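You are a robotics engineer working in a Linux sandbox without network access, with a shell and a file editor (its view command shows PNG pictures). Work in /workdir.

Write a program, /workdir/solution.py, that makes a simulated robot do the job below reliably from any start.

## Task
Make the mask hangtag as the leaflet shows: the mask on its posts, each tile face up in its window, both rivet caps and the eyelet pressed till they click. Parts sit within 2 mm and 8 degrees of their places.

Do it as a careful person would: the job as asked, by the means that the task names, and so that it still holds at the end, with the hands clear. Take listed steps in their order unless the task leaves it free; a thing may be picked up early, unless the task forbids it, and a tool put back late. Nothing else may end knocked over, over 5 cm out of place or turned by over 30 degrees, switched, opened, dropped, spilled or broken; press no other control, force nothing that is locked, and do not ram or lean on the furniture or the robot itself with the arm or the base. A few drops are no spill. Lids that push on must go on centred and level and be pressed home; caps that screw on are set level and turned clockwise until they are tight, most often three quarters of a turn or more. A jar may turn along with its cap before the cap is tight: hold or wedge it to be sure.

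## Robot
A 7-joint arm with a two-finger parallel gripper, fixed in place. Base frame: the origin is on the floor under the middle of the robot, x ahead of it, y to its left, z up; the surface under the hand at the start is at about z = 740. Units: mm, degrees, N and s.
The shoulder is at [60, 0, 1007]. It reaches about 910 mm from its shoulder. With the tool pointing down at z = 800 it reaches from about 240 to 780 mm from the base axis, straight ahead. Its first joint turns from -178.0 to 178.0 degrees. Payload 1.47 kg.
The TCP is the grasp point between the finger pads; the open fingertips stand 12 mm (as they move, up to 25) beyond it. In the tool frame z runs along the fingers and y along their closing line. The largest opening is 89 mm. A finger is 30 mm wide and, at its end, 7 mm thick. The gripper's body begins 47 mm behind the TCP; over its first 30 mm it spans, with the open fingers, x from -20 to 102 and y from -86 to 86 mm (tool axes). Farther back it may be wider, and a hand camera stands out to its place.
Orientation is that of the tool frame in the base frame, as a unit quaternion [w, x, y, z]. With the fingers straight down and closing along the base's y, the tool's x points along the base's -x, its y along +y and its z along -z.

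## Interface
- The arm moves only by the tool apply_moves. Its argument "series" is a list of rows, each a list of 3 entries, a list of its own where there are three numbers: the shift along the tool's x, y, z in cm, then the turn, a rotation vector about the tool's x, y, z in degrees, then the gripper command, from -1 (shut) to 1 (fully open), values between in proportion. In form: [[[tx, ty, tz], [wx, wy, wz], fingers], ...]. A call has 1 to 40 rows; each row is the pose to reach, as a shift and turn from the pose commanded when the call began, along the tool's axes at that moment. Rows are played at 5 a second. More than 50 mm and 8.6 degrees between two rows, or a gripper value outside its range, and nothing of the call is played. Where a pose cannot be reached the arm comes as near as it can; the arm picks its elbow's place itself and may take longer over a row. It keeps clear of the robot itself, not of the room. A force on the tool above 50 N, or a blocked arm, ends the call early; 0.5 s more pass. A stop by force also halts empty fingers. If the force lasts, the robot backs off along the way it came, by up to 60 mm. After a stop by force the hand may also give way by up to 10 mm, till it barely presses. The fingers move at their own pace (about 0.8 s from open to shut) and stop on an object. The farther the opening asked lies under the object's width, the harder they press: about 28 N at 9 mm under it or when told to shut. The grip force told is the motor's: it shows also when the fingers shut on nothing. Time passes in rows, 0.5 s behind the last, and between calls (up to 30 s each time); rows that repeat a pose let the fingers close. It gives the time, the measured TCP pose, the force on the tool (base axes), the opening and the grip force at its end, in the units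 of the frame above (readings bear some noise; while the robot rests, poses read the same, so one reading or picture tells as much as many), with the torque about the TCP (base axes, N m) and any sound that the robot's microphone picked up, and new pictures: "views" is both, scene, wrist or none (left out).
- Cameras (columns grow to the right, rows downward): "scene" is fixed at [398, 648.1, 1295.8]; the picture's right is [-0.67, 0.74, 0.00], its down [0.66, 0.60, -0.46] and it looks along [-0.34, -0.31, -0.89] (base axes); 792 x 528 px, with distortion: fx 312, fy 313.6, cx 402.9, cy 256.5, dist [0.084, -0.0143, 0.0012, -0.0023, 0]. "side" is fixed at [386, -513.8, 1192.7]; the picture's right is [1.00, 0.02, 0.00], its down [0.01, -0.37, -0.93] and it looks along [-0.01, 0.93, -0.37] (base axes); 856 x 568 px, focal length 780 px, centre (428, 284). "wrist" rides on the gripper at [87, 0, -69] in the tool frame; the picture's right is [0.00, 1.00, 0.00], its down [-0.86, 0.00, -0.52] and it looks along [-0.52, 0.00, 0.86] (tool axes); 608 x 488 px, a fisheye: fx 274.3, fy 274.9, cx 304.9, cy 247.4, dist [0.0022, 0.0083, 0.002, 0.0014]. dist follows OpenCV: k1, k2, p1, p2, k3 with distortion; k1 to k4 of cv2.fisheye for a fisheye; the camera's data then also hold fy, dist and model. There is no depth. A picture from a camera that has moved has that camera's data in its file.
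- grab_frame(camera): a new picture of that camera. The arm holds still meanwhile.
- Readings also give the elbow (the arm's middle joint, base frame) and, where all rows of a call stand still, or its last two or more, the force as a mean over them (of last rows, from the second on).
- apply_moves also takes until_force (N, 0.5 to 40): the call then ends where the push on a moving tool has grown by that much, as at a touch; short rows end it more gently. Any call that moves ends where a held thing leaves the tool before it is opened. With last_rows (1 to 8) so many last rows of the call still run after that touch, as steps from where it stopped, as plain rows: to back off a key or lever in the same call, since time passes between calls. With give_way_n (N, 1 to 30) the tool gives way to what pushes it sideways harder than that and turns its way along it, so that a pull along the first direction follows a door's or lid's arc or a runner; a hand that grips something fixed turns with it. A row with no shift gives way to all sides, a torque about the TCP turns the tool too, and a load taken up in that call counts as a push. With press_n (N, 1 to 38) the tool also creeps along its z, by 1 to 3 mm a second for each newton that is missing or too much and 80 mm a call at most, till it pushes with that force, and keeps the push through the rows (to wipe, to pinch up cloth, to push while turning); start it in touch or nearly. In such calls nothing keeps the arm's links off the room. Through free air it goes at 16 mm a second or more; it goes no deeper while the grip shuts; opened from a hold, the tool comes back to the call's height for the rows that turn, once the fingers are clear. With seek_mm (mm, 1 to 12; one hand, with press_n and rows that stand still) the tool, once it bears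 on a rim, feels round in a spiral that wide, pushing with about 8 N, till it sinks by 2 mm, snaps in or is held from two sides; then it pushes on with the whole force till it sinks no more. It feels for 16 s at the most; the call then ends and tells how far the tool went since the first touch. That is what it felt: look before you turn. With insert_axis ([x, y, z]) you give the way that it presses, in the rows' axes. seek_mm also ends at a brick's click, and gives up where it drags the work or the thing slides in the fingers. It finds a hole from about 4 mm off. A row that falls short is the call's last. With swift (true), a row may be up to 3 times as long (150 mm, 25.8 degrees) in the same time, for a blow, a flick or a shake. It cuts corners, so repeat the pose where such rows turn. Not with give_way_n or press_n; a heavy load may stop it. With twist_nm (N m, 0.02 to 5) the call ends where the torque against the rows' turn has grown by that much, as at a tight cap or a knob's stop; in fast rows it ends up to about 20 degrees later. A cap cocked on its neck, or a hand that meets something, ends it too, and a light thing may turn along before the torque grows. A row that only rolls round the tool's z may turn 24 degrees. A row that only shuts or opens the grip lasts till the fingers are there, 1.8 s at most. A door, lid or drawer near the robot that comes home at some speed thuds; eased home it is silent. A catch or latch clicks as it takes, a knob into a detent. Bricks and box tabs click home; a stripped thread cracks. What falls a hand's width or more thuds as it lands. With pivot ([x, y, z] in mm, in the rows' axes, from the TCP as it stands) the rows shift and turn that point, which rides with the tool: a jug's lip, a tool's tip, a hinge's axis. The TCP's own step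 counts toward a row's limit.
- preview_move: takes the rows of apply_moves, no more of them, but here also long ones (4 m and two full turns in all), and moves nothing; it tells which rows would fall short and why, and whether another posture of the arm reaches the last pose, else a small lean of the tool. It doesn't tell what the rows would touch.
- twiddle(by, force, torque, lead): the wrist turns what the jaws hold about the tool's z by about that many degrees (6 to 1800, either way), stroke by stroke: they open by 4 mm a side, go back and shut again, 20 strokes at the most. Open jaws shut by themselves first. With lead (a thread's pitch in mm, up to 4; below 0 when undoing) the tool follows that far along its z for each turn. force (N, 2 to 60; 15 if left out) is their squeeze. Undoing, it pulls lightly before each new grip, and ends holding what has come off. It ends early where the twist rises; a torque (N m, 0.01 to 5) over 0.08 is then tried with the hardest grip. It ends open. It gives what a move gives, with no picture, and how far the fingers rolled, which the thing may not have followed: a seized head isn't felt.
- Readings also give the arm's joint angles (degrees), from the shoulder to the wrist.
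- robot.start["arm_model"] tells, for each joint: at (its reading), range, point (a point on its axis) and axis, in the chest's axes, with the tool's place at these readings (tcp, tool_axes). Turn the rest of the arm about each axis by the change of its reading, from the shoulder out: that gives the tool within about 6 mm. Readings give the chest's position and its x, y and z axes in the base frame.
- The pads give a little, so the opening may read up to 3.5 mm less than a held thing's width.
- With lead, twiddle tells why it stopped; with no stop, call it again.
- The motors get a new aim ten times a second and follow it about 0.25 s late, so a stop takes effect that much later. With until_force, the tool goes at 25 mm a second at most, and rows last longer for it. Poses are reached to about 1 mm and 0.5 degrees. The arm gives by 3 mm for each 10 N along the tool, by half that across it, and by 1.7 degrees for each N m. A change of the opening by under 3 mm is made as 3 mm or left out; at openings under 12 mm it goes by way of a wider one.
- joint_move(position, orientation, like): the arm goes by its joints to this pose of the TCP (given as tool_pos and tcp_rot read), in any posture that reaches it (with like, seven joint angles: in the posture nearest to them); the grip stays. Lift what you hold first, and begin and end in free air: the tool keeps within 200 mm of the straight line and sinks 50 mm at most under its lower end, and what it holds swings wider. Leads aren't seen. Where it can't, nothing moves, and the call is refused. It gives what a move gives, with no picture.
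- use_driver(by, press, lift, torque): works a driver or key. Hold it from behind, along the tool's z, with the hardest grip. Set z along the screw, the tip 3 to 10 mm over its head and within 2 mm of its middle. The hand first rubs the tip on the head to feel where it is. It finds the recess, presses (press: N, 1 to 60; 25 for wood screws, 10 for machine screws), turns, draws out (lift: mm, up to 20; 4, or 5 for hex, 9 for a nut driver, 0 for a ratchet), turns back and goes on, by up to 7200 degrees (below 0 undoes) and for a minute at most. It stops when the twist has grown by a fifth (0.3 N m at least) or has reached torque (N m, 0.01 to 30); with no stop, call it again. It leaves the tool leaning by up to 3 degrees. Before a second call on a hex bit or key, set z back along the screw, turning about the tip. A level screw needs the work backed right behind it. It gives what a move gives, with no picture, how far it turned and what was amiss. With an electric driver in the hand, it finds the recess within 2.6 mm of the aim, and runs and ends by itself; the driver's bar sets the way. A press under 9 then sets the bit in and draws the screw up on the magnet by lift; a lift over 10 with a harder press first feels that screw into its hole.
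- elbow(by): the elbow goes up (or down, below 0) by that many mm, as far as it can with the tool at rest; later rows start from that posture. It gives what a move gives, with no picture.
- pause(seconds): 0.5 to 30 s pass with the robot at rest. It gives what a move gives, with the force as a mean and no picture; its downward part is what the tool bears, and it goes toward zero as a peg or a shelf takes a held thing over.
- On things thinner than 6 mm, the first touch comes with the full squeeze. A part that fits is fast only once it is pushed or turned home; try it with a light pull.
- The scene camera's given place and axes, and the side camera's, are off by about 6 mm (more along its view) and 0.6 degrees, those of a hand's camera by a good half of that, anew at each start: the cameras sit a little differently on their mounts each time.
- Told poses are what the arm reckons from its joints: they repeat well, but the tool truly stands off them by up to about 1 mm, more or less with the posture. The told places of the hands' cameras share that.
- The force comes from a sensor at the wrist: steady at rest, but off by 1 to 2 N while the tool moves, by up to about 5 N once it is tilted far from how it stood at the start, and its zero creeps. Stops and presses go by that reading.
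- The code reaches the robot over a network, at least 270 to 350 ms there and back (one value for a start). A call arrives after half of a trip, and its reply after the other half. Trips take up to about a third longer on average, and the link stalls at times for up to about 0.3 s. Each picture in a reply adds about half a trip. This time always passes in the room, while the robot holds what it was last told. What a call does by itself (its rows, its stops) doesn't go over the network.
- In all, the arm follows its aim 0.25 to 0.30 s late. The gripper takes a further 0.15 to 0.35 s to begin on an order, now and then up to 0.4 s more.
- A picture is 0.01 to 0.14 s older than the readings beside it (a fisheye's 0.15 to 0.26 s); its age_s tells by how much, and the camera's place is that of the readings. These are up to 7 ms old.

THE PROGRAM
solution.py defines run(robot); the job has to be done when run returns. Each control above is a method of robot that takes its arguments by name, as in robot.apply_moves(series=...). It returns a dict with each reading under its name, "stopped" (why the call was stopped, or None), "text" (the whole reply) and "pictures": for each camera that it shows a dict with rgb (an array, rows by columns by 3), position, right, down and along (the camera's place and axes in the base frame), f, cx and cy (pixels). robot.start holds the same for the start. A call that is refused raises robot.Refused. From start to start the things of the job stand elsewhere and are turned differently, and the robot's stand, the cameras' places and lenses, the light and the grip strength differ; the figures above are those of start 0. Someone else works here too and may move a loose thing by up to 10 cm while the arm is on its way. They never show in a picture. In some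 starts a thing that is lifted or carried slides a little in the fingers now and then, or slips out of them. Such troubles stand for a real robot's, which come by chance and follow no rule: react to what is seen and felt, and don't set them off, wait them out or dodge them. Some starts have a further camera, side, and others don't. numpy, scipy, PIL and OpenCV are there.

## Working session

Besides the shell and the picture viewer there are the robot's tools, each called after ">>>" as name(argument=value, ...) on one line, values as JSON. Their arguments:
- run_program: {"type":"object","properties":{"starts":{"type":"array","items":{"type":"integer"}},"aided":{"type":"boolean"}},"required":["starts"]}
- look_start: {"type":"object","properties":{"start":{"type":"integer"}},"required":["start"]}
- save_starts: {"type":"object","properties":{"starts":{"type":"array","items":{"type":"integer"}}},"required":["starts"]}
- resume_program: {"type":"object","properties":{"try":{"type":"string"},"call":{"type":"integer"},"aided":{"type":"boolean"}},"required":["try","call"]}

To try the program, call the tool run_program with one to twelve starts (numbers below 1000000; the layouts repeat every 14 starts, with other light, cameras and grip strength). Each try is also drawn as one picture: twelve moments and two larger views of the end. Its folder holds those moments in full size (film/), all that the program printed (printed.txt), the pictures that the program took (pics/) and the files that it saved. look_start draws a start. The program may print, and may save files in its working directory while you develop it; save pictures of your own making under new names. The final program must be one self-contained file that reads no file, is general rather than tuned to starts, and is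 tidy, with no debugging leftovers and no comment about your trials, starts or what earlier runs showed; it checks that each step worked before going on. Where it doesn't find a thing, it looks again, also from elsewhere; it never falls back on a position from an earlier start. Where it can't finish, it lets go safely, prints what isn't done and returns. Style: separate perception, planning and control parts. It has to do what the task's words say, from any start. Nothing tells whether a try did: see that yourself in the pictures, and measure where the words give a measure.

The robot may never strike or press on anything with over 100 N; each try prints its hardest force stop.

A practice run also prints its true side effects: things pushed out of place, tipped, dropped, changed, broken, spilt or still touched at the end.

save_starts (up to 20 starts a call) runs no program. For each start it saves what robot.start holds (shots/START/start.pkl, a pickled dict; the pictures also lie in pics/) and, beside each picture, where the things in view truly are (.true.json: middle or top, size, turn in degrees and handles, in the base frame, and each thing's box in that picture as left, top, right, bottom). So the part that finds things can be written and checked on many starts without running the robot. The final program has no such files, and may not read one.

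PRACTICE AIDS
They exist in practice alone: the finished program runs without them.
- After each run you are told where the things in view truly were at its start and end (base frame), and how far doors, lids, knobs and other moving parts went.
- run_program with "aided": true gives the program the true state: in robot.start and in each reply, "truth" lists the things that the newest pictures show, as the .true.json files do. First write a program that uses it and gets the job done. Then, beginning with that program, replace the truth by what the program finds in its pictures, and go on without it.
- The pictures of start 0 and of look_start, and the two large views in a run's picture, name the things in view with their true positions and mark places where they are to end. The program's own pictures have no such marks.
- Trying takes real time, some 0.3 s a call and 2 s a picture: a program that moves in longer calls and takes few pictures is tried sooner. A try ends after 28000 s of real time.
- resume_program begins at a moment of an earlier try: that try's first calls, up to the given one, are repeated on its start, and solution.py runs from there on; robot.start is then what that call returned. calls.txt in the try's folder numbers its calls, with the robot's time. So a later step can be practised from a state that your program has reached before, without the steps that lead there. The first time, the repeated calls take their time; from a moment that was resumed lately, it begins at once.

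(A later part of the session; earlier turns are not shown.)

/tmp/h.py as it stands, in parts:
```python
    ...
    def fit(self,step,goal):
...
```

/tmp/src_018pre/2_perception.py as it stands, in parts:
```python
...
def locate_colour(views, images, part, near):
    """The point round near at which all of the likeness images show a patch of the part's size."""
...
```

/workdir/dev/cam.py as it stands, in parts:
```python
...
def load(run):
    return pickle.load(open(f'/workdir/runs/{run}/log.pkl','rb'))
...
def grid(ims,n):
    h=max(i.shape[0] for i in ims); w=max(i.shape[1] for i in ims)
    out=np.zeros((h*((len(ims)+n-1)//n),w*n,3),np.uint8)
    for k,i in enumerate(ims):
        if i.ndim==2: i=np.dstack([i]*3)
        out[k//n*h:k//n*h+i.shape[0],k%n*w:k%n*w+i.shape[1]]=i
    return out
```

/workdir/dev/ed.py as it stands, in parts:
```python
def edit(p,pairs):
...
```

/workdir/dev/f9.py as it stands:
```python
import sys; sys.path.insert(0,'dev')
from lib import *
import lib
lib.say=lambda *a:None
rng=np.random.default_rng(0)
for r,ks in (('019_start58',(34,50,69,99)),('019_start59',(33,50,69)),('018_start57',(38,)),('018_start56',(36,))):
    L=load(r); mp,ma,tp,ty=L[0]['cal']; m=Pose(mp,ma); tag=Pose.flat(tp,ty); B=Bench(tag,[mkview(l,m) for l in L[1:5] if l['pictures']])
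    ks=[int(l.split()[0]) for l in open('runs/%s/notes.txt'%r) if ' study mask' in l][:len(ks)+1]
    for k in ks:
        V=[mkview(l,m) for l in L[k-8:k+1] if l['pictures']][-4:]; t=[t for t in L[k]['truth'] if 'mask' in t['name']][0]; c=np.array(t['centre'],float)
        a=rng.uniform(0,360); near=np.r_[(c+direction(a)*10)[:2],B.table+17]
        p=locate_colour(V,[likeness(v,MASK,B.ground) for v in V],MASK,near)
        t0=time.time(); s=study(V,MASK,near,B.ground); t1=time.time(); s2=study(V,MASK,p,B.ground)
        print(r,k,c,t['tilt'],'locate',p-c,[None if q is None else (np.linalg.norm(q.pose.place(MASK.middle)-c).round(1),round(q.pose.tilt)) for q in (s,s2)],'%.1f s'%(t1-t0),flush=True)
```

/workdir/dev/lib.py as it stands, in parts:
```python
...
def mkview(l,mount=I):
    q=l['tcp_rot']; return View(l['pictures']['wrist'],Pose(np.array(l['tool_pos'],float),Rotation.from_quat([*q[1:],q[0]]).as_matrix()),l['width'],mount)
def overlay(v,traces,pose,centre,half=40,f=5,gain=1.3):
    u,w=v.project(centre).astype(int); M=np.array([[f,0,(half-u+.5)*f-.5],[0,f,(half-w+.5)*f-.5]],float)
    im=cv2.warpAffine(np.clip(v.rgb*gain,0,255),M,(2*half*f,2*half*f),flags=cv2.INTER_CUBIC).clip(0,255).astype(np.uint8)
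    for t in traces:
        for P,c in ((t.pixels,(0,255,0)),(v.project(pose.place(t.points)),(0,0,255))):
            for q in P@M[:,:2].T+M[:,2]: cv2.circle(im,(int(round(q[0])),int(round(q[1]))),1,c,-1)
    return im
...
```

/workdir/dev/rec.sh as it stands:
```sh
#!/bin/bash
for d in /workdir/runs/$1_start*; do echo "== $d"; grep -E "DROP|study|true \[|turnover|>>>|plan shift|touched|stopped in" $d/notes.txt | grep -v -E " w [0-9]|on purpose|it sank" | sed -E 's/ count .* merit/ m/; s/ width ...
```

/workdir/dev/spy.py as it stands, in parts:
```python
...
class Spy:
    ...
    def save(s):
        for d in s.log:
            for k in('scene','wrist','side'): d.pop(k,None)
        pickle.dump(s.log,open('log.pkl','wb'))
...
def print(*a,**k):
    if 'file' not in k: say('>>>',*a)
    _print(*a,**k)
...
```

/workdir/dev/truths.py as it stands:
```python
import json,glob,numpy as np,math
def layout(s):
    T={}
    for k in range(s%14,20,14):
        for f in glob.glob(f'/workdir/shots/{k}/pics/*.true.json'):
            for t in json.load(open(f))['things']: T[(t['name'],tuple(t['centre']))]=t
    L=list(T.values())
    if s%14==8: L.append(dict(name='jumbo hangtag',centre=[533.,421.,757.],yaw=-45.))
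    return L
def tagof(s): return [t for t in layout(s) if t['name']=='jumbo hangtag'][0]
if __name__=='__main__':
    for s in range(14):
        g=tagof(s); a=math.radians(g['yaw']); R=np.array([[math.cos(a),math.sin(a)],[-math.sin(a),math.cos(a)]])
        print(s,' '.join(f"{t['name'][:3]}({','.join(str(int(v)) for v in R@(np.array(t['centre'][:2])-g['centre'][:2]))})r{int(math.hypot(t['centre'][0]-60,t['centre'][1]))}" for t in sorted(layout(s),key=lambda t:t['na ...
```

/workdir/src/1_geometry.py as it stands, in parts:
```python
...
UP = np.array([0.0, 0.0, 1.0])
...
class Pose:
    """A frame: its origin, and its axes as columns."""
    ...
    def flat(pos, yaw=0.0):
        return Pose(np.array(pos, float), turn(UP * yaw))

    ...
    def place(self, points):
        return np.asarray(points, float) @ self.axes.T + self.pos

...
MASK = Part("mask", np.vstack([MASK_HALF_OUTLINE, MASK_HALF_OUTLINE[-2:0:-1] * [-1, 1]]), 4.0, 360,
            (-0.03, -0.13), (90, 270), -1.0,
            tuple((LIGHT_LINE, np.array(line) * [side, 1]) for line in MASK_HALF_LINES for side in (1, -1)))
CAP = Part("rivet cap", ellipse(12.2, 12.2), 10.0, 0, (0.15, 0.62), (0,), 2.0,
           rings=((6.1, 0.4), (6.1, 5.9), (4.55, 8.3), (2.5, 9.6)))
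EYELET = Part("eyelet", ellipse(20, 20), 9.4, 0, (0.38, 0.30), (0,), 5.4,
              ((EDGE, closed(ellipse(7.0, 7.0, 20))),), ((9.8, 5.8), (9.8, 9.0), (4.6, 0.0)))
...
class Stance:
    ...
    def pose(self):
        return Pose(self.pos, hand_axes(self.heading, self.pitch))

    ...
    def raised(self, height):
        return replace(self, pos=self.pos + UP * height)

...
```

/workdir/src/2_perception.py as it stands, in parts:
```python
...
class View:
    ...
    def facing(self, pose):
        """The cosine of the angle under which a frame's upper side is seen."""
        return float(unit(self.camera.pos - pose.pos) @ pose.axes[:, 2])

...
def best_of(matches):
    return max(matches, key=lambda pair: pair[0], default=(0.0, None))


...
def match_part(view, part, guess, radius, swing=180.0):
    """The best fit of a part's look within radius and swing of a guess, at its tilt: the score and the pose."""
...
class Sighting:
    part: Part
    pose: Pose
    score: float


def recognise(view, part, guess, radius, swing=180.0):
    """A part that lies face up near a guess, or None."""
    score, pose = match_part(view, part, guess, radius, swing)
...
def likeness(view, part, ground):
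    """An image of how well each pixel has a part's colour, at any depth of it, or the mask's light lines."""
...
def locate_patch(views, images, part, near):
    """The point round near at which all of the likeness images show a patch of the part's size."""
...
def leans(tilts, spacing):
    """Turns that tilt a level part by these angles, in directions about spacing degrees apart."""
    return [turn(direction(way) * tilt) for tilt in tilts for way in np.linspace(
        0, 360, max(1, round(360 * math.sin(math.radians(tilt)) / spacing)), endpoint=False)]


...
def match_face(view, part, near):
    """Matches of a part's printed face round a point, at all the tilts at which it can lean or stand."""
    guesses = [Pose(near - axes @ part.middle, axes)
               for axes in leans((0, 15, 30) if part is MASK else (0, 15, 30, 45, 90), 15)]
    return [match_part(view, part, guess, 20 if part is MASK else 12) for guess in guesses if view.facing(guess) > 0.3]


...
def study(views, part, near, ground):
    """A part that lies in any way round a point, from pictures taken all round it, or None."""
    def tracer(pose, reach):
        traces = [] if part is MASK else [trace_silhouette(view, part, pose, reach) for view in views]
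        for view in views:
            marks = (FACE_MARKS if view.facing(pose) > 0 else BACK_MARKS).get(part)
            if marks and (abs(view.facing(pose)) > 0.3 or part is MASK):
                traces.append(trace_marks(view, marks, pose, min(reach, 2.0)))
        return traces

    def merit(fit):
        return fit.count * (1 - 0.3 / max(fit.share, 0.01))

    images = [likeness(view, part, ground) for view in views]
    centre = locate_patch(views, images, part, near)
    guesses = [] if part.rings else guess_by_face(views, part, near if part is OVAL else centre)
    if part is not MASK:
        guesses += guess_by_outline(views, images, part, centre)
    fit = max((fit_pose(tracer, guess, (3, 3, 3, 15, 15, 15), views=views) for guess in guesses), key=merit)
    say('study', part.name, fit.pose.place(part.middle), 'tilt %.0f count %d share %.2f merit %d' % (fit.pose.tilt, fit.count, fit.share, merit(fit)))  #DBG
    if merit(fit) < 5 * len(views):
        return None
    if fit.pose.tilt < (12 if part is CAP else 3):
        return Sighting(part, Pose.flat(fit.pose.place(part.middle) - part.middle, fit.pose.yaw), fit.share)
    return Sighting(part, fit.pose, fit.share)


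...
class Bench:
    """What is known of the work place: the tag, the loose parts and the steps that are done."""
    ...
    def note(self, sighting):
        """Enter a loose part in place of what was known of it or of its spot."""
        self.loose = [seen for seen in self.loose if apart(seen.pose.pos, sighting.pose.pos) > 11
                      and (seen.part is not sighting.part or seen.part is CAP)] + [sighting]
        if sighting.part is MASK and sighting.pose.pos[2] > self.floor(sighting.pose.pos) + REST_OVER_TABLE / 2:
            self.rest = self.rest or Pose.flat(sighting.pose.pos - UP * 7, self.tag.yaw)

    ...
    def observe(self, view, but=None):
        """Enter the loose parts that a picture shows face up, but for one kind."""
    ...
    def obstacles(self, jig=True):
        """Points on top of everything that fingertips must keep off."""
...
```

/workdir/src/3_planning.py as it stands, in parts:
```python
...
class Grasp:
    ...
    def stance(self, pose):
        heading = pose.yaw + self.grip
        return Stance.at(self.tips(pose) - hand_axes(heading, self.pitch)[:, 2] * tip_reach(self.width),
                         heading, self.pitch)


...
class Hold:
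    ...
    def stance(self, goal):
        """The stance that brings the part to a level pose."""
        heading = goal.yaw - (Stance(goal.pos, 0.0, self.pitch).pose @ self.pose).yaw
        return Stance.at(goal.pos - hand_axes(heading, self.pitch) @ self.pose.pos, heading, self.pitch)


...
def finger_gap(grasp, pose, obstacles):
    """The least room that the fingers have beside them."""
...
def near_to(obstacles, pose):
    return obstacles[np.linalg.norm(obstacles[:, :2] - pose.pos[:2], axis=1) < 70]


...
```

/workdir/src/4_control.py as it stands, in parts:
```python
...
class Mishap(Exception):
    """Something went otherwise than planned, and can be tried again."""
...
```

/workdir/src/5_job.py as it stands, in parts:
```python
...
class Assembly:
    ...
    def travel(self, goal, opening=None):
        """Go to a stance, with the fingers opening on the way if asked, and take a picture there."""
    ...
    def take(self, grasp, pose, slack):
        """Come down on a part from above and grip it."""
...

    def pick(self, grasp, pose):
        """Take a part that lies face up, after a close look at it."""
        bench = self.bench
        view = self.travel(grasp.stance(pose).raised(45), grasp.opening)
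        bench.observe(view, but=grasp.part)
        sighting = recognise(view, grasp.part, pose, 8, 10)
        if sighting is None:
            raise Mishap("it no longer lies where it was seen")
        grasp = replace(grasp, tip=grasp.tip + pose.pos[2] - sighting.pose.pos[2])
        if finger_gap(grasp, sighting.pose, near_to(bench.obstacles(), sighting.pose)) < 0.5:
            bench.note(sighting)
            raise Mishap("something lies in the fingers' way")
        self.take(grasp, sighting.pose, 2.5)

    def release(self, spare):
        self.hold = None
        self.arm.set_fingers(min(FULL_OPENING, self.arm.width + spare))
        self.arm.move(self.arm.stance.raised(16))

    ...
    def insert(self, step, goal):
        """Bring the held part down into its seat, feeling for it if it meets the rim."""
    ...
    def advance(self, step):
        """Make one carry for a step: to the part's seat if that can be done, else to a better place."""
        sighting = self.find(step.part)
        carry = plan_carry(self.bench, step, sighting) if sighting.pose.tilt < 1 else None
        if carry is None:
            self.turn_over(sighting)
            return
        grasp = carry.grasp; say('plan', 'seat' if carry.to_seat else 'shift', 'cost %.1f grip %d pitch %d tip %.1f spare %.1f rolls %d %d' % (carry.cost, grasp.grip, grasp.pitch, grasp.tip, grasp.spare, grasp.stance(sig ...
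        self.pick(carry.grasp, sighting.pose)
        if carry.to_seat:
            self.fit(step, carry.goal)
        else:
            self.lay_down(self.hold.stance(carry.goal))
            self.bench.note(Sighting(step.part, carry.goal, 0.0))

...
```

>>> run_program(starts=[58,60,61,62], aided=true)

```text
start 58: the program ran to its end; ended at 1142 s after 313 calls; force stops 0; side effects: none; picture: runs/020_start58/film.png
truly, at the start (base frame, mm): chipboard mask middle [323.0, 546.0, 756.0], turned -41.0 degrees; round tile middle [543.0, 295.0, 745.0], turned 61.0 degrees; square tile middle [478.0, 99.0, 745.0], turned 126.0 degrees; oval tile middle [450.0, 226.0, 745.0], turned -54.0 degrees; oblong tile middle [619.0, 123.0, 745.0], turned -129.0 degrees; arched tile middle [701.0, 101.0, 745.0], turned 15.0 degrees; triangular tile middle [488.0, 284.0, 745.0], turned -112.0 degrees; rivet cap middle [400.0, 583.0, 745.0], turned -180.0 degrees; rivet cap middle [251.0, 624.0, 745.0], turned -12.0 degrees; eyelet middle [225.0, 430.0, 745.0], turned 149.0 degrees; jumbo hangtag middle [428.0, 386.0, 757.0], turned -45.0 degrees
truly, at the end (base frame, mm): chipboard mask middle [383.0, 369.0, 757.0], turned -45.0 degrees; round tile middle [543.0, 295.0, 745.0], turned 61.0 degrees; square tile middle [478.0, 99.0, 745.0], turned 126.0 degrees; oval tile middle [450.0, 226.0, 745.0], turned -54.0 degrees; oblong tile middle [619.0, 123.0, 745.0], turned -129.0 degrees; arched tile middle [701.0, 101.0, 745.0], turned 15.0 degrees; triangular tile middle [488.0, 284.0, 745.0], turned -112.0 degrees; rivet cap middle [400.0, 583.0, 745.0], turned -180.0 degrees; rivet cap middle [251.0, 624.0, 745.0], turned -12.0 degrees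; eyelet middle [491.0, 448.0, 755.0], turned 62.0 degrees; jumbo hangtag middle [428.0, 385.0, 757.0], turned -45.0 degrees; hangtag leaflet middle [574.0, 644.0, 873.0], turned -56.0 degrees
mask: dropped on purpose
mask: dropped on purpose
eyelet: dropped on purpose
eyelet: it no longer lies where it was seen
eyelet: it no longer lies where it was seen
eyelet: it no longer lies where it was seen
eyelet: it no longer lies where it was seen
eyelet: it no longer lies where it was seen
eyelet: it no longer lies where it was seen
eyelet: it no longer lies where it was seen
eyelet: it no longer lies where it was seen
eyelet: it no longer lies where it was seen
eyelet: dropped on purpose
eyelet: it slipped
The hangtag is complete.

start 60: the program ran to its end; ended at 798 s after 237 calls; force stops 0; side effects: none; picture: runs/020_start60/film.png
truly, at the start (base frame, mm): chipboard mask middle [330.0, 473.0, 756.0], turned -44.0 degrees; round tile middle [256.0, 339.0, 745.0], turned 74.0 degrees; square tile middle [559.0, 29.0, 745.0], turned -178.0 degrees; oval tile middle [550.0, 262.0, 745.0], turned -138.0 degrees; oblong tile middle [676.0, 46.0, 745.0], turned 40.0 degrees; arched tile middle [480.0, 195.0, 745.0], turned 142.0 degrees; triangular tile middle [576.0, 81.0, 745.0], turned 82.0 degrees; rivet cap middle [206.0, 286.0, 745.0], turned -103.0 degrees; rivet cap middle [260.0, 396.0, 745.0], turned 147.0 degrees; eyelet middle [349.0, 407.0, 745.0], turned 97.0 degrees; jumbo hangtag middle [428.0, 315.0, 757.0], turned -45.0 degrees; hangtag leaflet middle [549.0, 519.0, 873.0], turned -47.0 degrees
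truly, at the end (base frame, mm): chipboard mask middle [384.0, 299.0, 757.0], turned -45.0 degrees; round tile middle [256.0, 339.0, 745.0], turned 74.0 degrees; square tile middle [551.0, 26.0, 745.0], turned 176.0 degrees; oval tile middle [550.0, 262.0, 745.0], turned -138.0 degrees; oblong tile middle [676.0, 46.0, 745.0], turned 40.0 degrees; arched tile middle [480.0, 195.0, 745.0], turned 142.0 degrees; triangular tile middle [576.0, 81.0, 745.0], turned 82.0 degrees; rivet cap middle [206.0, 286.0, 745.0], turned -103.0 degrees; rivet cap middle [260.0, 396.0, 745.0], turned 147.0 degrees; eyelet middle [491.0, 378.0, 755.0], turned 90.0 degrees; jumbo hangtag middle [428.0, 315.0, 757.0], turned -45.0 degrees; hangtag leaflet middle [549.0, 519.0, 873.0], turned -47.0 degrees
mask: dropped on purpose
mask: dropped on purpose
eyelet: dropped on purpose
eyelet: dropped on purpose
eyelet: dropped on purpose
eyelet: the fingers closed to 0 mm, not to 20 mm
eyelet: the fingers closed to 0 mm, not to 20 mm
eyelet: the fingers came down on something
The hangtag is complete.

start 61: the program ran to its end; ended at 654 s after 159 calls; force stops 0; side effects: none; picture: runs/020_start61/film.png
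truly, at the start (base frame, mm): chipboard mask middle [351.0, 495.0, 756.0], turned -47.0 degrees; round tile middle [319.0, 406.0, 745.0], turned -128.0 degrees; square tile middle [597.0, 316.0, 745.0], turned 112.0 degrees; oval tile middle [548.0, 186.0, 745.0], turned 139.0 degrees; oblong tile middle [747.0, 96.0, 745.0], turned -117.0 degrees; arched tile middle [454.0, 114.0, 745.0], turned 129.0 degrees; triangular tile middle [630.0, 222.0, 745.0], turned 42.0 degrees; rivet cap middle [432.0, 479.0, 745.0], turned 29.0 degrees; rivet cap middle [288.0, 356.0, 745.0], turned -2.0 degrees; eyelet middle [288.0, 438.0, 745.0], turned 68.0 degrees; jumbo hangtag middle [463.0, 350.0, 757.0], turned -45.0 degrees
truly, at the end (base frame, mm): chipboard mask middle [430.0, 281.0, 757.0], turned -122.0 degrees; round tile middle [319.0, 406.0, 745.0], turned -128.0 degrees; square tile middle [597.0, 316.0, 745.0], turned 112.0 degrees; oval tile middle [548.0, 186.0, 745.0], turned 139.0 degrees; oblong tile middle [747.0, 96.0, 745.0], turned -117.0 degrees; arched tile middle [454.0, 114.0, 745.0], turned 129.0 degrees; triangular tile middle [630.0, 222.0, 745.0], turned 42.0 degrees; rivet cap middle [432.0, 479.0, 745.0], turned 29.0 degrees; rivet cap middle [288.0, 356.0, 745.0], turned -2.0 degrees; eyelet middle [288.0, 438.0, 745.0], turned 68.0 degrees; knurled nut middle [56.0, 834.0, 748.0], turned -45.0 degrees; knurled nut middle [99.0, 877.0, 748.0], turned -45.0 degrees; wooden hand grip middle [-28.0, 791.0, 771.0], turned 47.0 degrees; knurled nut middle [14.0, 877.0, 748.0], turned -45.0 degrees; knurled nut middle [56.0, 919.0, 748.0], turned -45.0 degrees; brass drive roller middle [-100.0, 927.0, 762.0], turned 135.0 degrees
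mask: dropped on purpose
mask: dropped on purpose
mask: stopped in row 1: the held thing left the tool; the commanded pose is now the measured one
STUCK the mask was not found
Stopped: the mask was not found
Not done: mask, upper rivet cap, lower rivet cap, round tile, oval tile, square tile, triangular tile, arched tile, oblong tile, eyelet

start 62: the program ran to its end; ended at 922 s after 267 calls; force stops 0; side effects: none; picture: runs/020_start62/film.png
truly, at the start (base frame, mm): chipboard mask middle [285.0, 654.0, 756.0], turned -35.0 degrees; round tile middle [243.0, 499.0, 745.0], turned -159.0 degrees; square tile middle [548.0, 403.0, 745.0], turned 79.0 degrees; oval tile middle [602.0, 233.0, 745.0], turned -58.0 degrees; oblong tile middle [634.0, 393.0, 745.0], turned -6.0 degrees; arched tile middle [474.0, 376.0, 745.0], turned -6.0 degrees; triangular tile middle [450.0, 277.0, 745.0], turned 58.0 degrees; rivet cap middle [554.0, 501.0, 745.0], turned -60.0 degrees; rivet cap middle [180.0, 450.0, 745.0], turned -55.0 degrees; eyelet middle [277.0, 380.0, 745.0], turned -96.0 degrees
truly, at the end (base frame, mm): chipboard mask middle [349.0, 476.0, 757.0], turned -45.0 degrees; round tile middle [243.0, 499.0, 745.0], turned -159.0 degrees; square tile middle [548.0, 403.0, 745.0], turned 79.0 degrees; oval tile middle [602.0, 233.0, 745.0], turned -58.0 degrees; oblong tile middle [634.0, 393.0, 745.0], turned -6.0 degrees; arched tile middle [474.0, 377.0, 745.0], turned -2.0 degrees; triangular tile middle [450.0, 277.0, 745.0], turned 58.0 degrees; rivet cap middle [554.0, 501.0, 745.0], turned -60.0 degrees; rivet cap middle [180.0, 450.0, 745.0], turned -55.0 degrees; eyelet middle [455.0, 555.0, 755.0], turned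 -120.0 degrees; jumbo hangtag middle [393.0, 492.0, 757.0], turned -45.0 degrees; hangtag leaflet middle [518.0, 781.0, 873.0], turned -43.0 degrees
mask: dropped on purpose
mask: dropped on purpose
mask: the fingers closed to 0 mm, not to 51 mm
mask: it slipped
mask: it slipped
mask: the fingers closed to 0 mm, not to 78 mm
eyelet: dropped on purpose
eyelet: it slipped
eyelet: dropped on purpose
The hangtag is complete.
```

```bash
cd /workdir; dev/rec.sh 020
```

```text
== /workdir/runs/020_start58
25 DROP table [179.7 504.6 785.8] -50; study mask [159.9 517.1 742.4] tilt 0 m 1045;  TRUE tilt 0
44 DROP way [251.  456.8 806.2] 0; study mask [252.  454.8 742.5] tilt 0 m 1038;  TRUE tilt 0; turnover cost 0.4 tilt 0 take 0 put 0 aside 0 tip 0.3 r 54 -74 ; study mask [179.1 503.5 742.6] tilt 0 m 1045;  TRUE tilt 0; plan shift cost 6.5 grip 90 pitch 0 tip -0.7 spare 14.0 rolls 15 92 
99 DROP way [418.9 442.9 806.2] 0; study eyelet [419.2 441.6 759.7] tilt 0 m 131;  TRUE tilt 0; >>> eyelet: it no longer lies where it was seen; study eyelet [419.3 441.5 759.6] tilt 2 m 133;  TRUE tilt 0; >>> eyelet: it no longer lies where it was seen; study eyelet [419.3 441.5 759.5] tilt 3 m 129;  TRUE tilt 0; >>> eyelet: it no longer lies where it was seen; study eyelet [419.2 441.5 759.8] tilt 1 m 135;  TRUE tilt 0; >>> eyelet: it no longer lies where it was seen; study eyelet [419.4 441.6 759.9] tilt 3 m 122;  TRUE tilt 0; >>> eyelet: it no longer lies where it was seen; study eyelet [419.2 441.6 759.7] tilt 1 m 132;  TRUE tilt 0; >>> eyelet: it no longer lies where it was seen; study eyelet [419.2 441.4 759.8] tilt 2 m 126;  TRUE tilt 0; >>> eyelet: it no longer lies where it was seen; study eyelet [419.3 441.6 759.7] tilt 2 m 133;  TRUE tilt 0; >>> eyelet: it no longer lies wher
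208 DROP tag [363.8 299.1 806.2] -41; study eyelet [377.7 291.2 761.9] tilt 46 m 101;  TRUE tilt 46; turnover cost 13.8 tilt 46 take 0 put -45 aside -10 tip 7.3 r -107 -76 ; study eyelet [533.5 236.3 745. ] tilt 0 m 169;  TRUE tilt 0;     ['stopped in row 6: the held thing left the tool; >>> eyelet: it slipped; study eyelet [563.8 254.1 745.1] tilt 180 m 176;  TRUE tilt 180; turnover cost 47.2 tilt 180 take 30 put -62 aside 9 tip 0.3 r 30 -77 ; study eyelet [588.  252.  745.3] tilt 180 m 181;  TRUE tilt 180; turnover cost 47.2 tilt 180 take 30 put -62 aside 9 tip 0.3 r -67 -77 ; study eyelet [565.9 228.8 746.8] tilt 46 m 144;  TRUE tilt 47; turnover cost 2.1 tilt 46 take 0 put -45 aside -10 tip 0.3 r -80 -75 ; study eyelet [590.6 236.3 744.8] tilt 1 m 162;  TRUE tilt 0; >>> The hangtag is complete.;

== /workdir/runs/020_start60
23 DROP way [350.5 406.8 806.2] 0; study mask [351.9 407.  752.2] tilt 0 m 1045;  TRUE tilt 0
40 DROP table [180.2 405.6 787.6] -51; study mask [203.6 405.7 742.7] tilt 0 m 1045;  TRUE tilt 0
70 DROP table [533.5 137.4 792.5] -51; study eyelet [550.  107.7 746.8] tilt 45 m 138;  TRUE tilt 46; turnover cost 8.1 tilt 45 take 0 put -25 aside -8 tip 0.3 r 78 -74 ; study eyelet [557.7 135.  744.9] tilt 1 m 156;  TRUE tilt 0
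107 DROP tag [382.9 353.5 806.2] -36; study eyelet [400.4 345.9 759.8] tilt 1 m 130;  TRUE tilt 0
128 DROP table [519.4 123.3 790.1] -60; study eyelet [567.5  40.9 749.8] tilt 89 m 93;  TRUE tilt 90; turnover cost 78.7 tilt 89 take 30 put -62 aside 9 tip 11.3 r -12 78 ; >>> eyelet: the fingers closed to 0 mm, not to 20 mm; study eyelet [566.6  40.1 749.4] tilt 89 m 91;  TRUE tilt 90; turnover cost 77.8 tilt 89 take 30 put -62 aside 9 tip 11.3 r -8 78 ; >>> eyelet: the fingers closed to 0 mm, not to 20 mm; study eyelet [533.2 424.2 760.9] tilt 59 m -2; study eyelet [563.8  39.6 749.1] tilt 74 m 81;  TRUE tilt 74; turnover cost 9.2 tilt 74 take 0 put -60 aside -10 tip 0.3 r -7 -75 ; touched at [ 0.9  0.1 10.3]; >>> eyelet: the fingers came down on something; study eyelet [566.3  40.1 749.8] tilt 90 m 97;  TRUE tilt 90; turnover cost 10.9 tilt 90 take 30 put -62 aside 9 tip 0.3 r -9 -77 ; study eyelet [533.6  53.9 744.9] tilt 2 m 168;  TRUE tilt 0; >>> The hangtag is complete.;

== /workdir/runs/020_start61
25 DROP table [199.6 454.9 793.9] -56; study mask [227.8 455.8 743.1] tilt 0 m 1041;  TRUE tilt 0
43 DROP tag [420.9 286.2 806.5] -21; study mask [429.5 281.2 755.3] tilt 7 m 106;  TRUE tilt 0; turnover cost 65.4 tilt 7 take 0 put 0 aside 0 tip 5.0 r 70 -75 ;     ['stopped in row 1: the held thing left the tool; >>> mask: stopped in row 1: the held thing left the tool; study mask [429.7 281.7 754.6] tilt 10 m 0;  TRUE tilt 0; study mask [457.5 381.  746.6] tilt 16 m -179;  TRUE tilt 0; study mask [536.2 373.1 753.5] tilt 29 m -182;  TRUE tilt 0; study mask [391.  327.1 757.6] tilt 30 m -199;  TRUE tilt 0; study mask [456.  409.1 744.9] tilt 30 m -201; study mask [383.9 300.8 734.6] tilt 14 m -198;  TRUE tilt 0; study mask [470.8 301.8 762.6] tilt 0 m -239;  TRUE tilt 0;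 study mask [530.7 372.9 750.6] tilt 30 m -202; >>> STUCK the mask was not found; >>> Stopped: the mask was not found; >>> Not done: mask, upper rivet cap, lower rivet cap, round tile, oval tile, square tile, triangula

== /workdir/runs/020_start62
23 DROP table [188.1 570.3 784.4] -60; study mask [156.6 590.4 742.6] tilt 0 m 1054;  TRUE tilt 0
43 DROP tag [422.4 449.2 806.1] -35; study mask [442.2 440.8 752.8] tilt 16 m 1050;  TRUE tilt 17; turnover cost 66.8 tilt 16 take 0 put 0 aside 0 tip 13.3 r 68 -75 ; >>> mask: the fingers closed to 0 mm, not to 51 mm; study mask [441.7 428.5 751.4] tilt 14 m 1049;  TRUE tilt 14; turnover cost 16.2 tilt 14 take 0 put 0 aside -10 tip 8.3 r 71 -74 ; study mask [555.3 313.8 742.5] tilt 0 m 1055;  TRUE tilt 0;     ['stopped in row 13: the held thing left the tool; >>> mask: it slipped; study mask [427.2 412.2 749.9] tilt 16 m 1049;  TRUE tilt 16; turnover cost 66.8 tilt 16 take 0 put 0 aside -10 tip 8.3 r 76 -74 ; >>> mask: the fingers closed to 0 mm, not to 78 mm; study mask [428.1 398.2 747.8] tilt 12 m 1052;  TRUE tilt 13; turnover cost 2.4 tilt 12 take 0 put 0 aside -10 tip 0.3 r 99 -74 ; study mask [541.  300.1 742.4] tilt 0 m 1050;  TRUE tilt 0; plan shift cost 6.6 grip 90 pitch 0 tip 
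178 DROP table [216.3 570.6 785.3] -54; study eyelet [238.9 569.1 745.1] tilt 1 m 160;  TRUE tilt 0;     ['stopped in row 18: the held thing left the tool; >>> eyelet: it slipped; study eyelet [207.5 583.3 747.3] tilt 45 m 144;  TRUE tilt 46; turnover cost 2.1 tilt 45 take 0 put -45 aside -10 tip 0.3 r -85 -75 ; study eyelet [230.7 557.4 744.8] tilt 1 m 166;  TRUE tilt 0
231 DROP table [498.3 315.1 793.7] -54; study eyelet [491.2 351.1 744.9] tilt 0 m 166;  TRUE tilt 0; >>> The hangtag is complete.;
```

```bash
cd /workdir && grep -E "^(4[3-9]|5[0-9]|6[0-9]|7[0-5]) " runs/020_start61/notes.txt | cut -c1-130 | head -40; cat > dev/f10.py <<'E'
import sys; sys.path.insert(0,'dev')
from lib import *
r='020_start61'
L=load(r); mp,ma,tp,ty=L[0]['cal']; m=Pose(mp,ma); tag=Pose.flat(tp,ty); B=Bench(tag,[mkview(l,m) for l in L[1:5] if l['pictures']])
ks=[int(l.split()[0]) for l in open('runs/%s/notes.txt'%r) if ' study mask' in l][1:3]; ims=[]
for k in ks:
    V=[mkview(l,m) for l in L[k-8:k+1] if l['pictures']][-4:]; t=[t for t in L[k]['truth'] if 'mask' in t['name']][0]; c=np.array(t['centre'],float)
    p=locate_patch(V,[likeness(v,MASK,B.ground) for v in V],MASK,c); print(k,c,t['yaw'],p-c)
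    for v in V:
        sc,P=best_of(match_face(v,MASK,p)); sc2,P2=best_of(match_face(v,MASK,c)); print('  %.2f'%sc,P.pos-c,round(P.yaw),round(P.tilt),' at true %.2f'%sc2,P2.pos-c,round(P2.yaw),round(P2.tilt))
        ims.append(overlay(v,[],P,c,90,2))
save('m3.png',grid(ims,4))
E
python3 dev/f10.py
```

```text
43 DROP tag [420.9 286.2 806.5] -21
43 >>> mask: dropped on purpose
48 search [383.7 257.2 860.5]
48 suspect [439.4 274.5 757.3] 0.81
48 suspect [445.  390.1 757.3] 0.52
48 suspect [456.4 128.7 757.3] 0.35
48 suspect [543.5 193.1 757.3] 0.33
48 suspect [325.8 399.5 757.3] 0.33
52 study mask [429.5 281.2 755.3] tilt 7 count 565 share 0.37 merit 106
52   true [430.0, 281.0, 757.0] tilt 0 yaw -122.0 | seen yaw -123
52 turnover cost 65.4 tilt 7 take 0 put 0 aside 0 tip 5.0 width 51.2 spare 14.0 rolls 70 -75 [424.1 284.7 750. ] [555.2  98.  768.
57     ['stopped in row 1: the held thing left the tool; the commanded pose is now the measured one'] 0.0
57 >>> mask: stopped in row 1: the held thing left the tool; the commanded pose is now the measured one
63 search [392.3 252.9 860.5]
63 suspect [439.8 273.9 757.3] 0.82
63 suspect [451.2 393.2 757.3] 0.55
63 suspect [456.9 128.1 757.3] 0.35
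63 suspect [544.  192.5 757.3] 0.34
63 suspect [328.1 398.9 757.3] 0.32
67 study mask [429.7 281.7 754.6] tilt 10 count 459 share 0.30 merit 0
67   true [430.0, 281.0, 757.0] tilt 0 yaw -122.0 | none
71 study mask [457.5 381.  746.6] tilt 16 count 279 share 0.18 merit -179
71   true [430.0, 281.0, 757.0] tilt 0 yaw -122.0 | none
73 search [469.3 255.9 860.5]
73 suspect [439.9 274.9 757.3] 0.83
73 suspect [545.9 388.5 757.3] 0.64
73 suspect [453.1 394.2 757.3] 0.57
73 suspect [284.6 202.9 757.3] 0.35
73 suspect [449.3 129.1 757.3] 0.31
52 [430. 281. 757.] -122.0 [ 2. -3. -9.]
  0.45 [-0.75  5.7  -8.74] -117 15  at true 0.71 [-1.56  0.09 -2.  ] -120 0
  0.43 [-7.05  0.04 -9.38] -123 15  at true 0.71 [-1.56  0.09 -2.  ] -120 0
  0.38 [ -3.03  -5.6  -10.37] -117 15  at true 0.73 [-0.97 -0.21 -2.  ] -123 0
  0.42 [  3.68   0.53 -10.21] -123 15  at true 0.73 [-0.97 -0.21 -2.  ] -123 0
67 [430. 281. 757.] -122.0 [ 1. -3. -9.]
  0.45 [-0.81  6.   -8.66] -117 15  at true 0.70 [-1.21  0.7  -2.  ] -120 0
  0.41 [-7.68  0.61 -9.54] -123 15  at true 0.71 [-1.56  0.09 -2.  ] -120 0
  0.40 [ -2.78  -6.21 -10.21] -117 15  at true 0.71 [-0.97 -0.21 -2.  ] -123 0
  0.41 [ 3.63  0.72 -9.96] -123 15  at true 0.70 [-0.97 -0.21 -2.  ] -123 0
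```

View /workdir/v/m3.png

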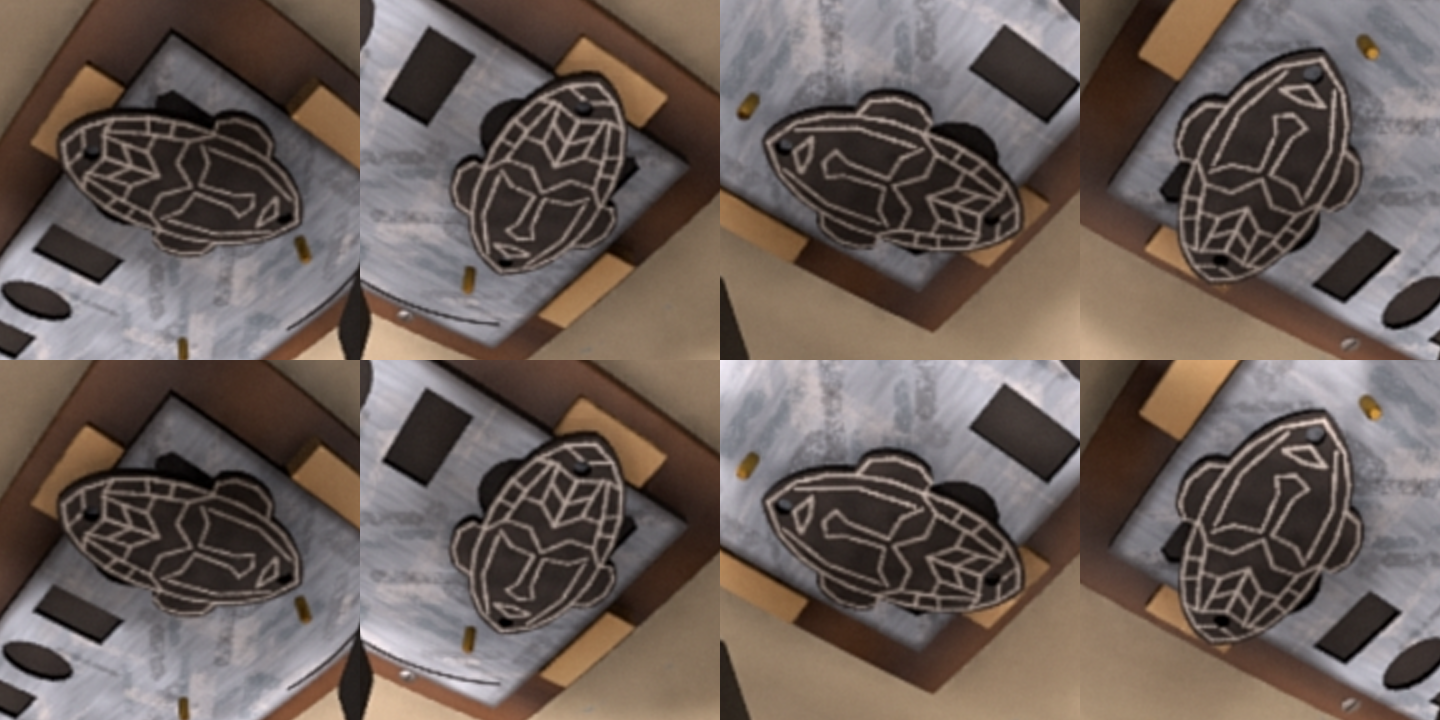

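```bash
cd /workdir && cat > /tmp/ed7.py <<'E'
import sys; sys.path.insert(0,'dev')
from ed import edit
edit('src/2_perception.py',[
('''    guesses = [Pose(near - axes @ part.middle, axes)
               for axes in leans((0, 15, 30) if part is MASK else (0, 15, 30, 45, 90), 15)]
    return [match_part(view, part, guess, 20 if part is MASK else 12) for guess in guesses if view.facing(guess) > 0.3]
''','''    tilts, rises, radius = ((0, 10, 20), (0, 7), 16) if part is MASK else ((0, 15, 30, 45, 90), (0,), 12)
    guesses = [Pose(near + UP * rise - axes @ part.middle, axes) for axes in leans(tilts, 15) for rise in rises]
    return [match_part(view, part, guess, radius) for guess in guesses if view.facing(guess) > 0.3]
'''),
('''    if merit(fit) < 5 * len(views):
        return None
    if fit.pose.tilt < (12 if part is CAP else 3):
        return Sighting(part, Pose.flat(fit.pose.place(part.middle) - part.middle, fit.pose.yaw), fit.share)
    return Sighting(part, fit.pose, fit.share)
''','''    if merit(fit) < (100 if part is MASK else 5) * len(views):
        return None
    level = Pose.flat(fit.pose.place(part.middle) - part.middle, fit.pose.yaw)
    return Sighting(part, level if fit.pose.tilt < {CAP: 12, EYELET: 5}.get(part, 3) else fit.pose, fit.share, True)
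'''),
('''    score: float


def recognise''','''    score: float
    studied: bool = False       # whether it was seen from all round


def recognise'''),
])
edit('src/5_job.py',[
(('    def pick(self, grasp, pose):','    def release('),'''    def pick(self, grasp, earlier):
        """Take a part that lies face up, after a close look at it."""
        bench = self.bench
        view = self.travel(grasp.stance(earlier.pose).raised(45), grasp.opening)
        bench.observe(view, but=grasp.part)
        sighting = recognise(view, grasp.part, earlier.pose, 8, 10) or earlier
        if sighting is earlier and not earlier.studied:
            raise Mishap("it no longer lies where it was seen")
        grasp = replace(grasp, tip=grasp.tip + earlier.pose.pos[2] - sighting.pose.pos[2])
        if finger_gap(grasp, sighting.pose, near_to(bench.obstacles(), sighting.pose)) < 0.5:
            bench.note(sighting)
            raise Mishap("something lies in the fingers' way")
        self.take(grasp, sighting.pose, 2.5)

'''),
('self.pick(carry.grasp, sighting.pose)','self.pick(carry.grasp, sighting)'),
])
edit('dev/f9.py',[("('018_start56',(36,))","('018_start56',(36,)),('020_start61',(1,2))"),("        p=locate_colour(V,[likeness(v,MASK,B.ground) for v in V],MASK,near)\n","        p=near\n"),("; s2=study(V,MASK,p,B.ground)",""),("for q in (s,s2)","for q in (s,)")])
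E
python3 /tmp/ed7.py; python3 dev/f9.py | cut -c1-140
cat > /tmp/x.py <<'E'
ATTEMPTS=16; TIMES={'':2,'mask':0,'eyelet':1}; MODES=['way','way','seat','tag','tag','table']
E
cat dev/e9.py /tmp/x.py > /tmp/h.py && ./build.sh dev /tmp/h.py
```

```text
019_start58 34 [336. 353. 761.] 16 locate [-6.52 -7.58 -3.8 ] [(np.float64(1.3), 16)] 19.9 s
019_start58 50 [180. 505. 742.] 0 locate [-1.24  9.92 15.2 ] [(np.float64(1.1), 0)] 18.1 s
019_start58 69 [153. 578. 742.] 0 locate [ 9.67  2.55 15.2 ] [(np.float64(1.3), 0)] 21.9 s
019_start58 83 [157. 586. 742.] 0 locate [ 9.95  1.04 15.2 ] [(np.float64(0.7), 0)] 15.6 s
019_start58 98 [317. 372. 753.] 17 locate [ 3.87 -9.22  4.2 ] [(np.float64(0.8), 17)] 15.9 s
019_start59 33 [500. 377. 757.] 7 locate [ 8.53 -5.21  0.  ] [(np.float64(0.6), 7)] 16.4 s
019_start59 50 [533. 211. 742.] 0 locate [-7.84 -6.21 15.  ] [(np.float64(0.8), 0)] 15.7 s
019_start59 69 [453. 443. 766.] 21 locate [-1.28 -9.92 -9.  ] [(np.float64(0.6), 20)] 14.5 s
019_start59 85 [310. 493. 742.] 0 locate [-9.63 -2.71 15.  ] [(np.float64(1.1), 0)] 15.4 s
018_start57 38 [304. 462. 758.] 2 locate [ 9.18 -3.97 -0.8 ] [(np.float64(1.7), 0)] 17.4 s
018_start56 36 [348. 338. 766.] 22 locate [ 4.02 -9.16 -8.6 ] [(np.float64(1.4), 21)] 18.1 s
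020_start61 32 [229. 456. 742.] 0 locate [10.    0.17 15.5 ] [(np.float64(1.6), 0)] 16.4 s
020_start61 52 [430. 281. 757.] 0 locate [ 6.25 -7.81  0.5 ] [(np.float64(1.6), 0)] 15.7 s
020_start61 67 [430. 281. 757.] 0 locate [9.78 2.09 0.5 ] [(np.float64(1.7), 0)] 16.5 s
1895 solution.py
```

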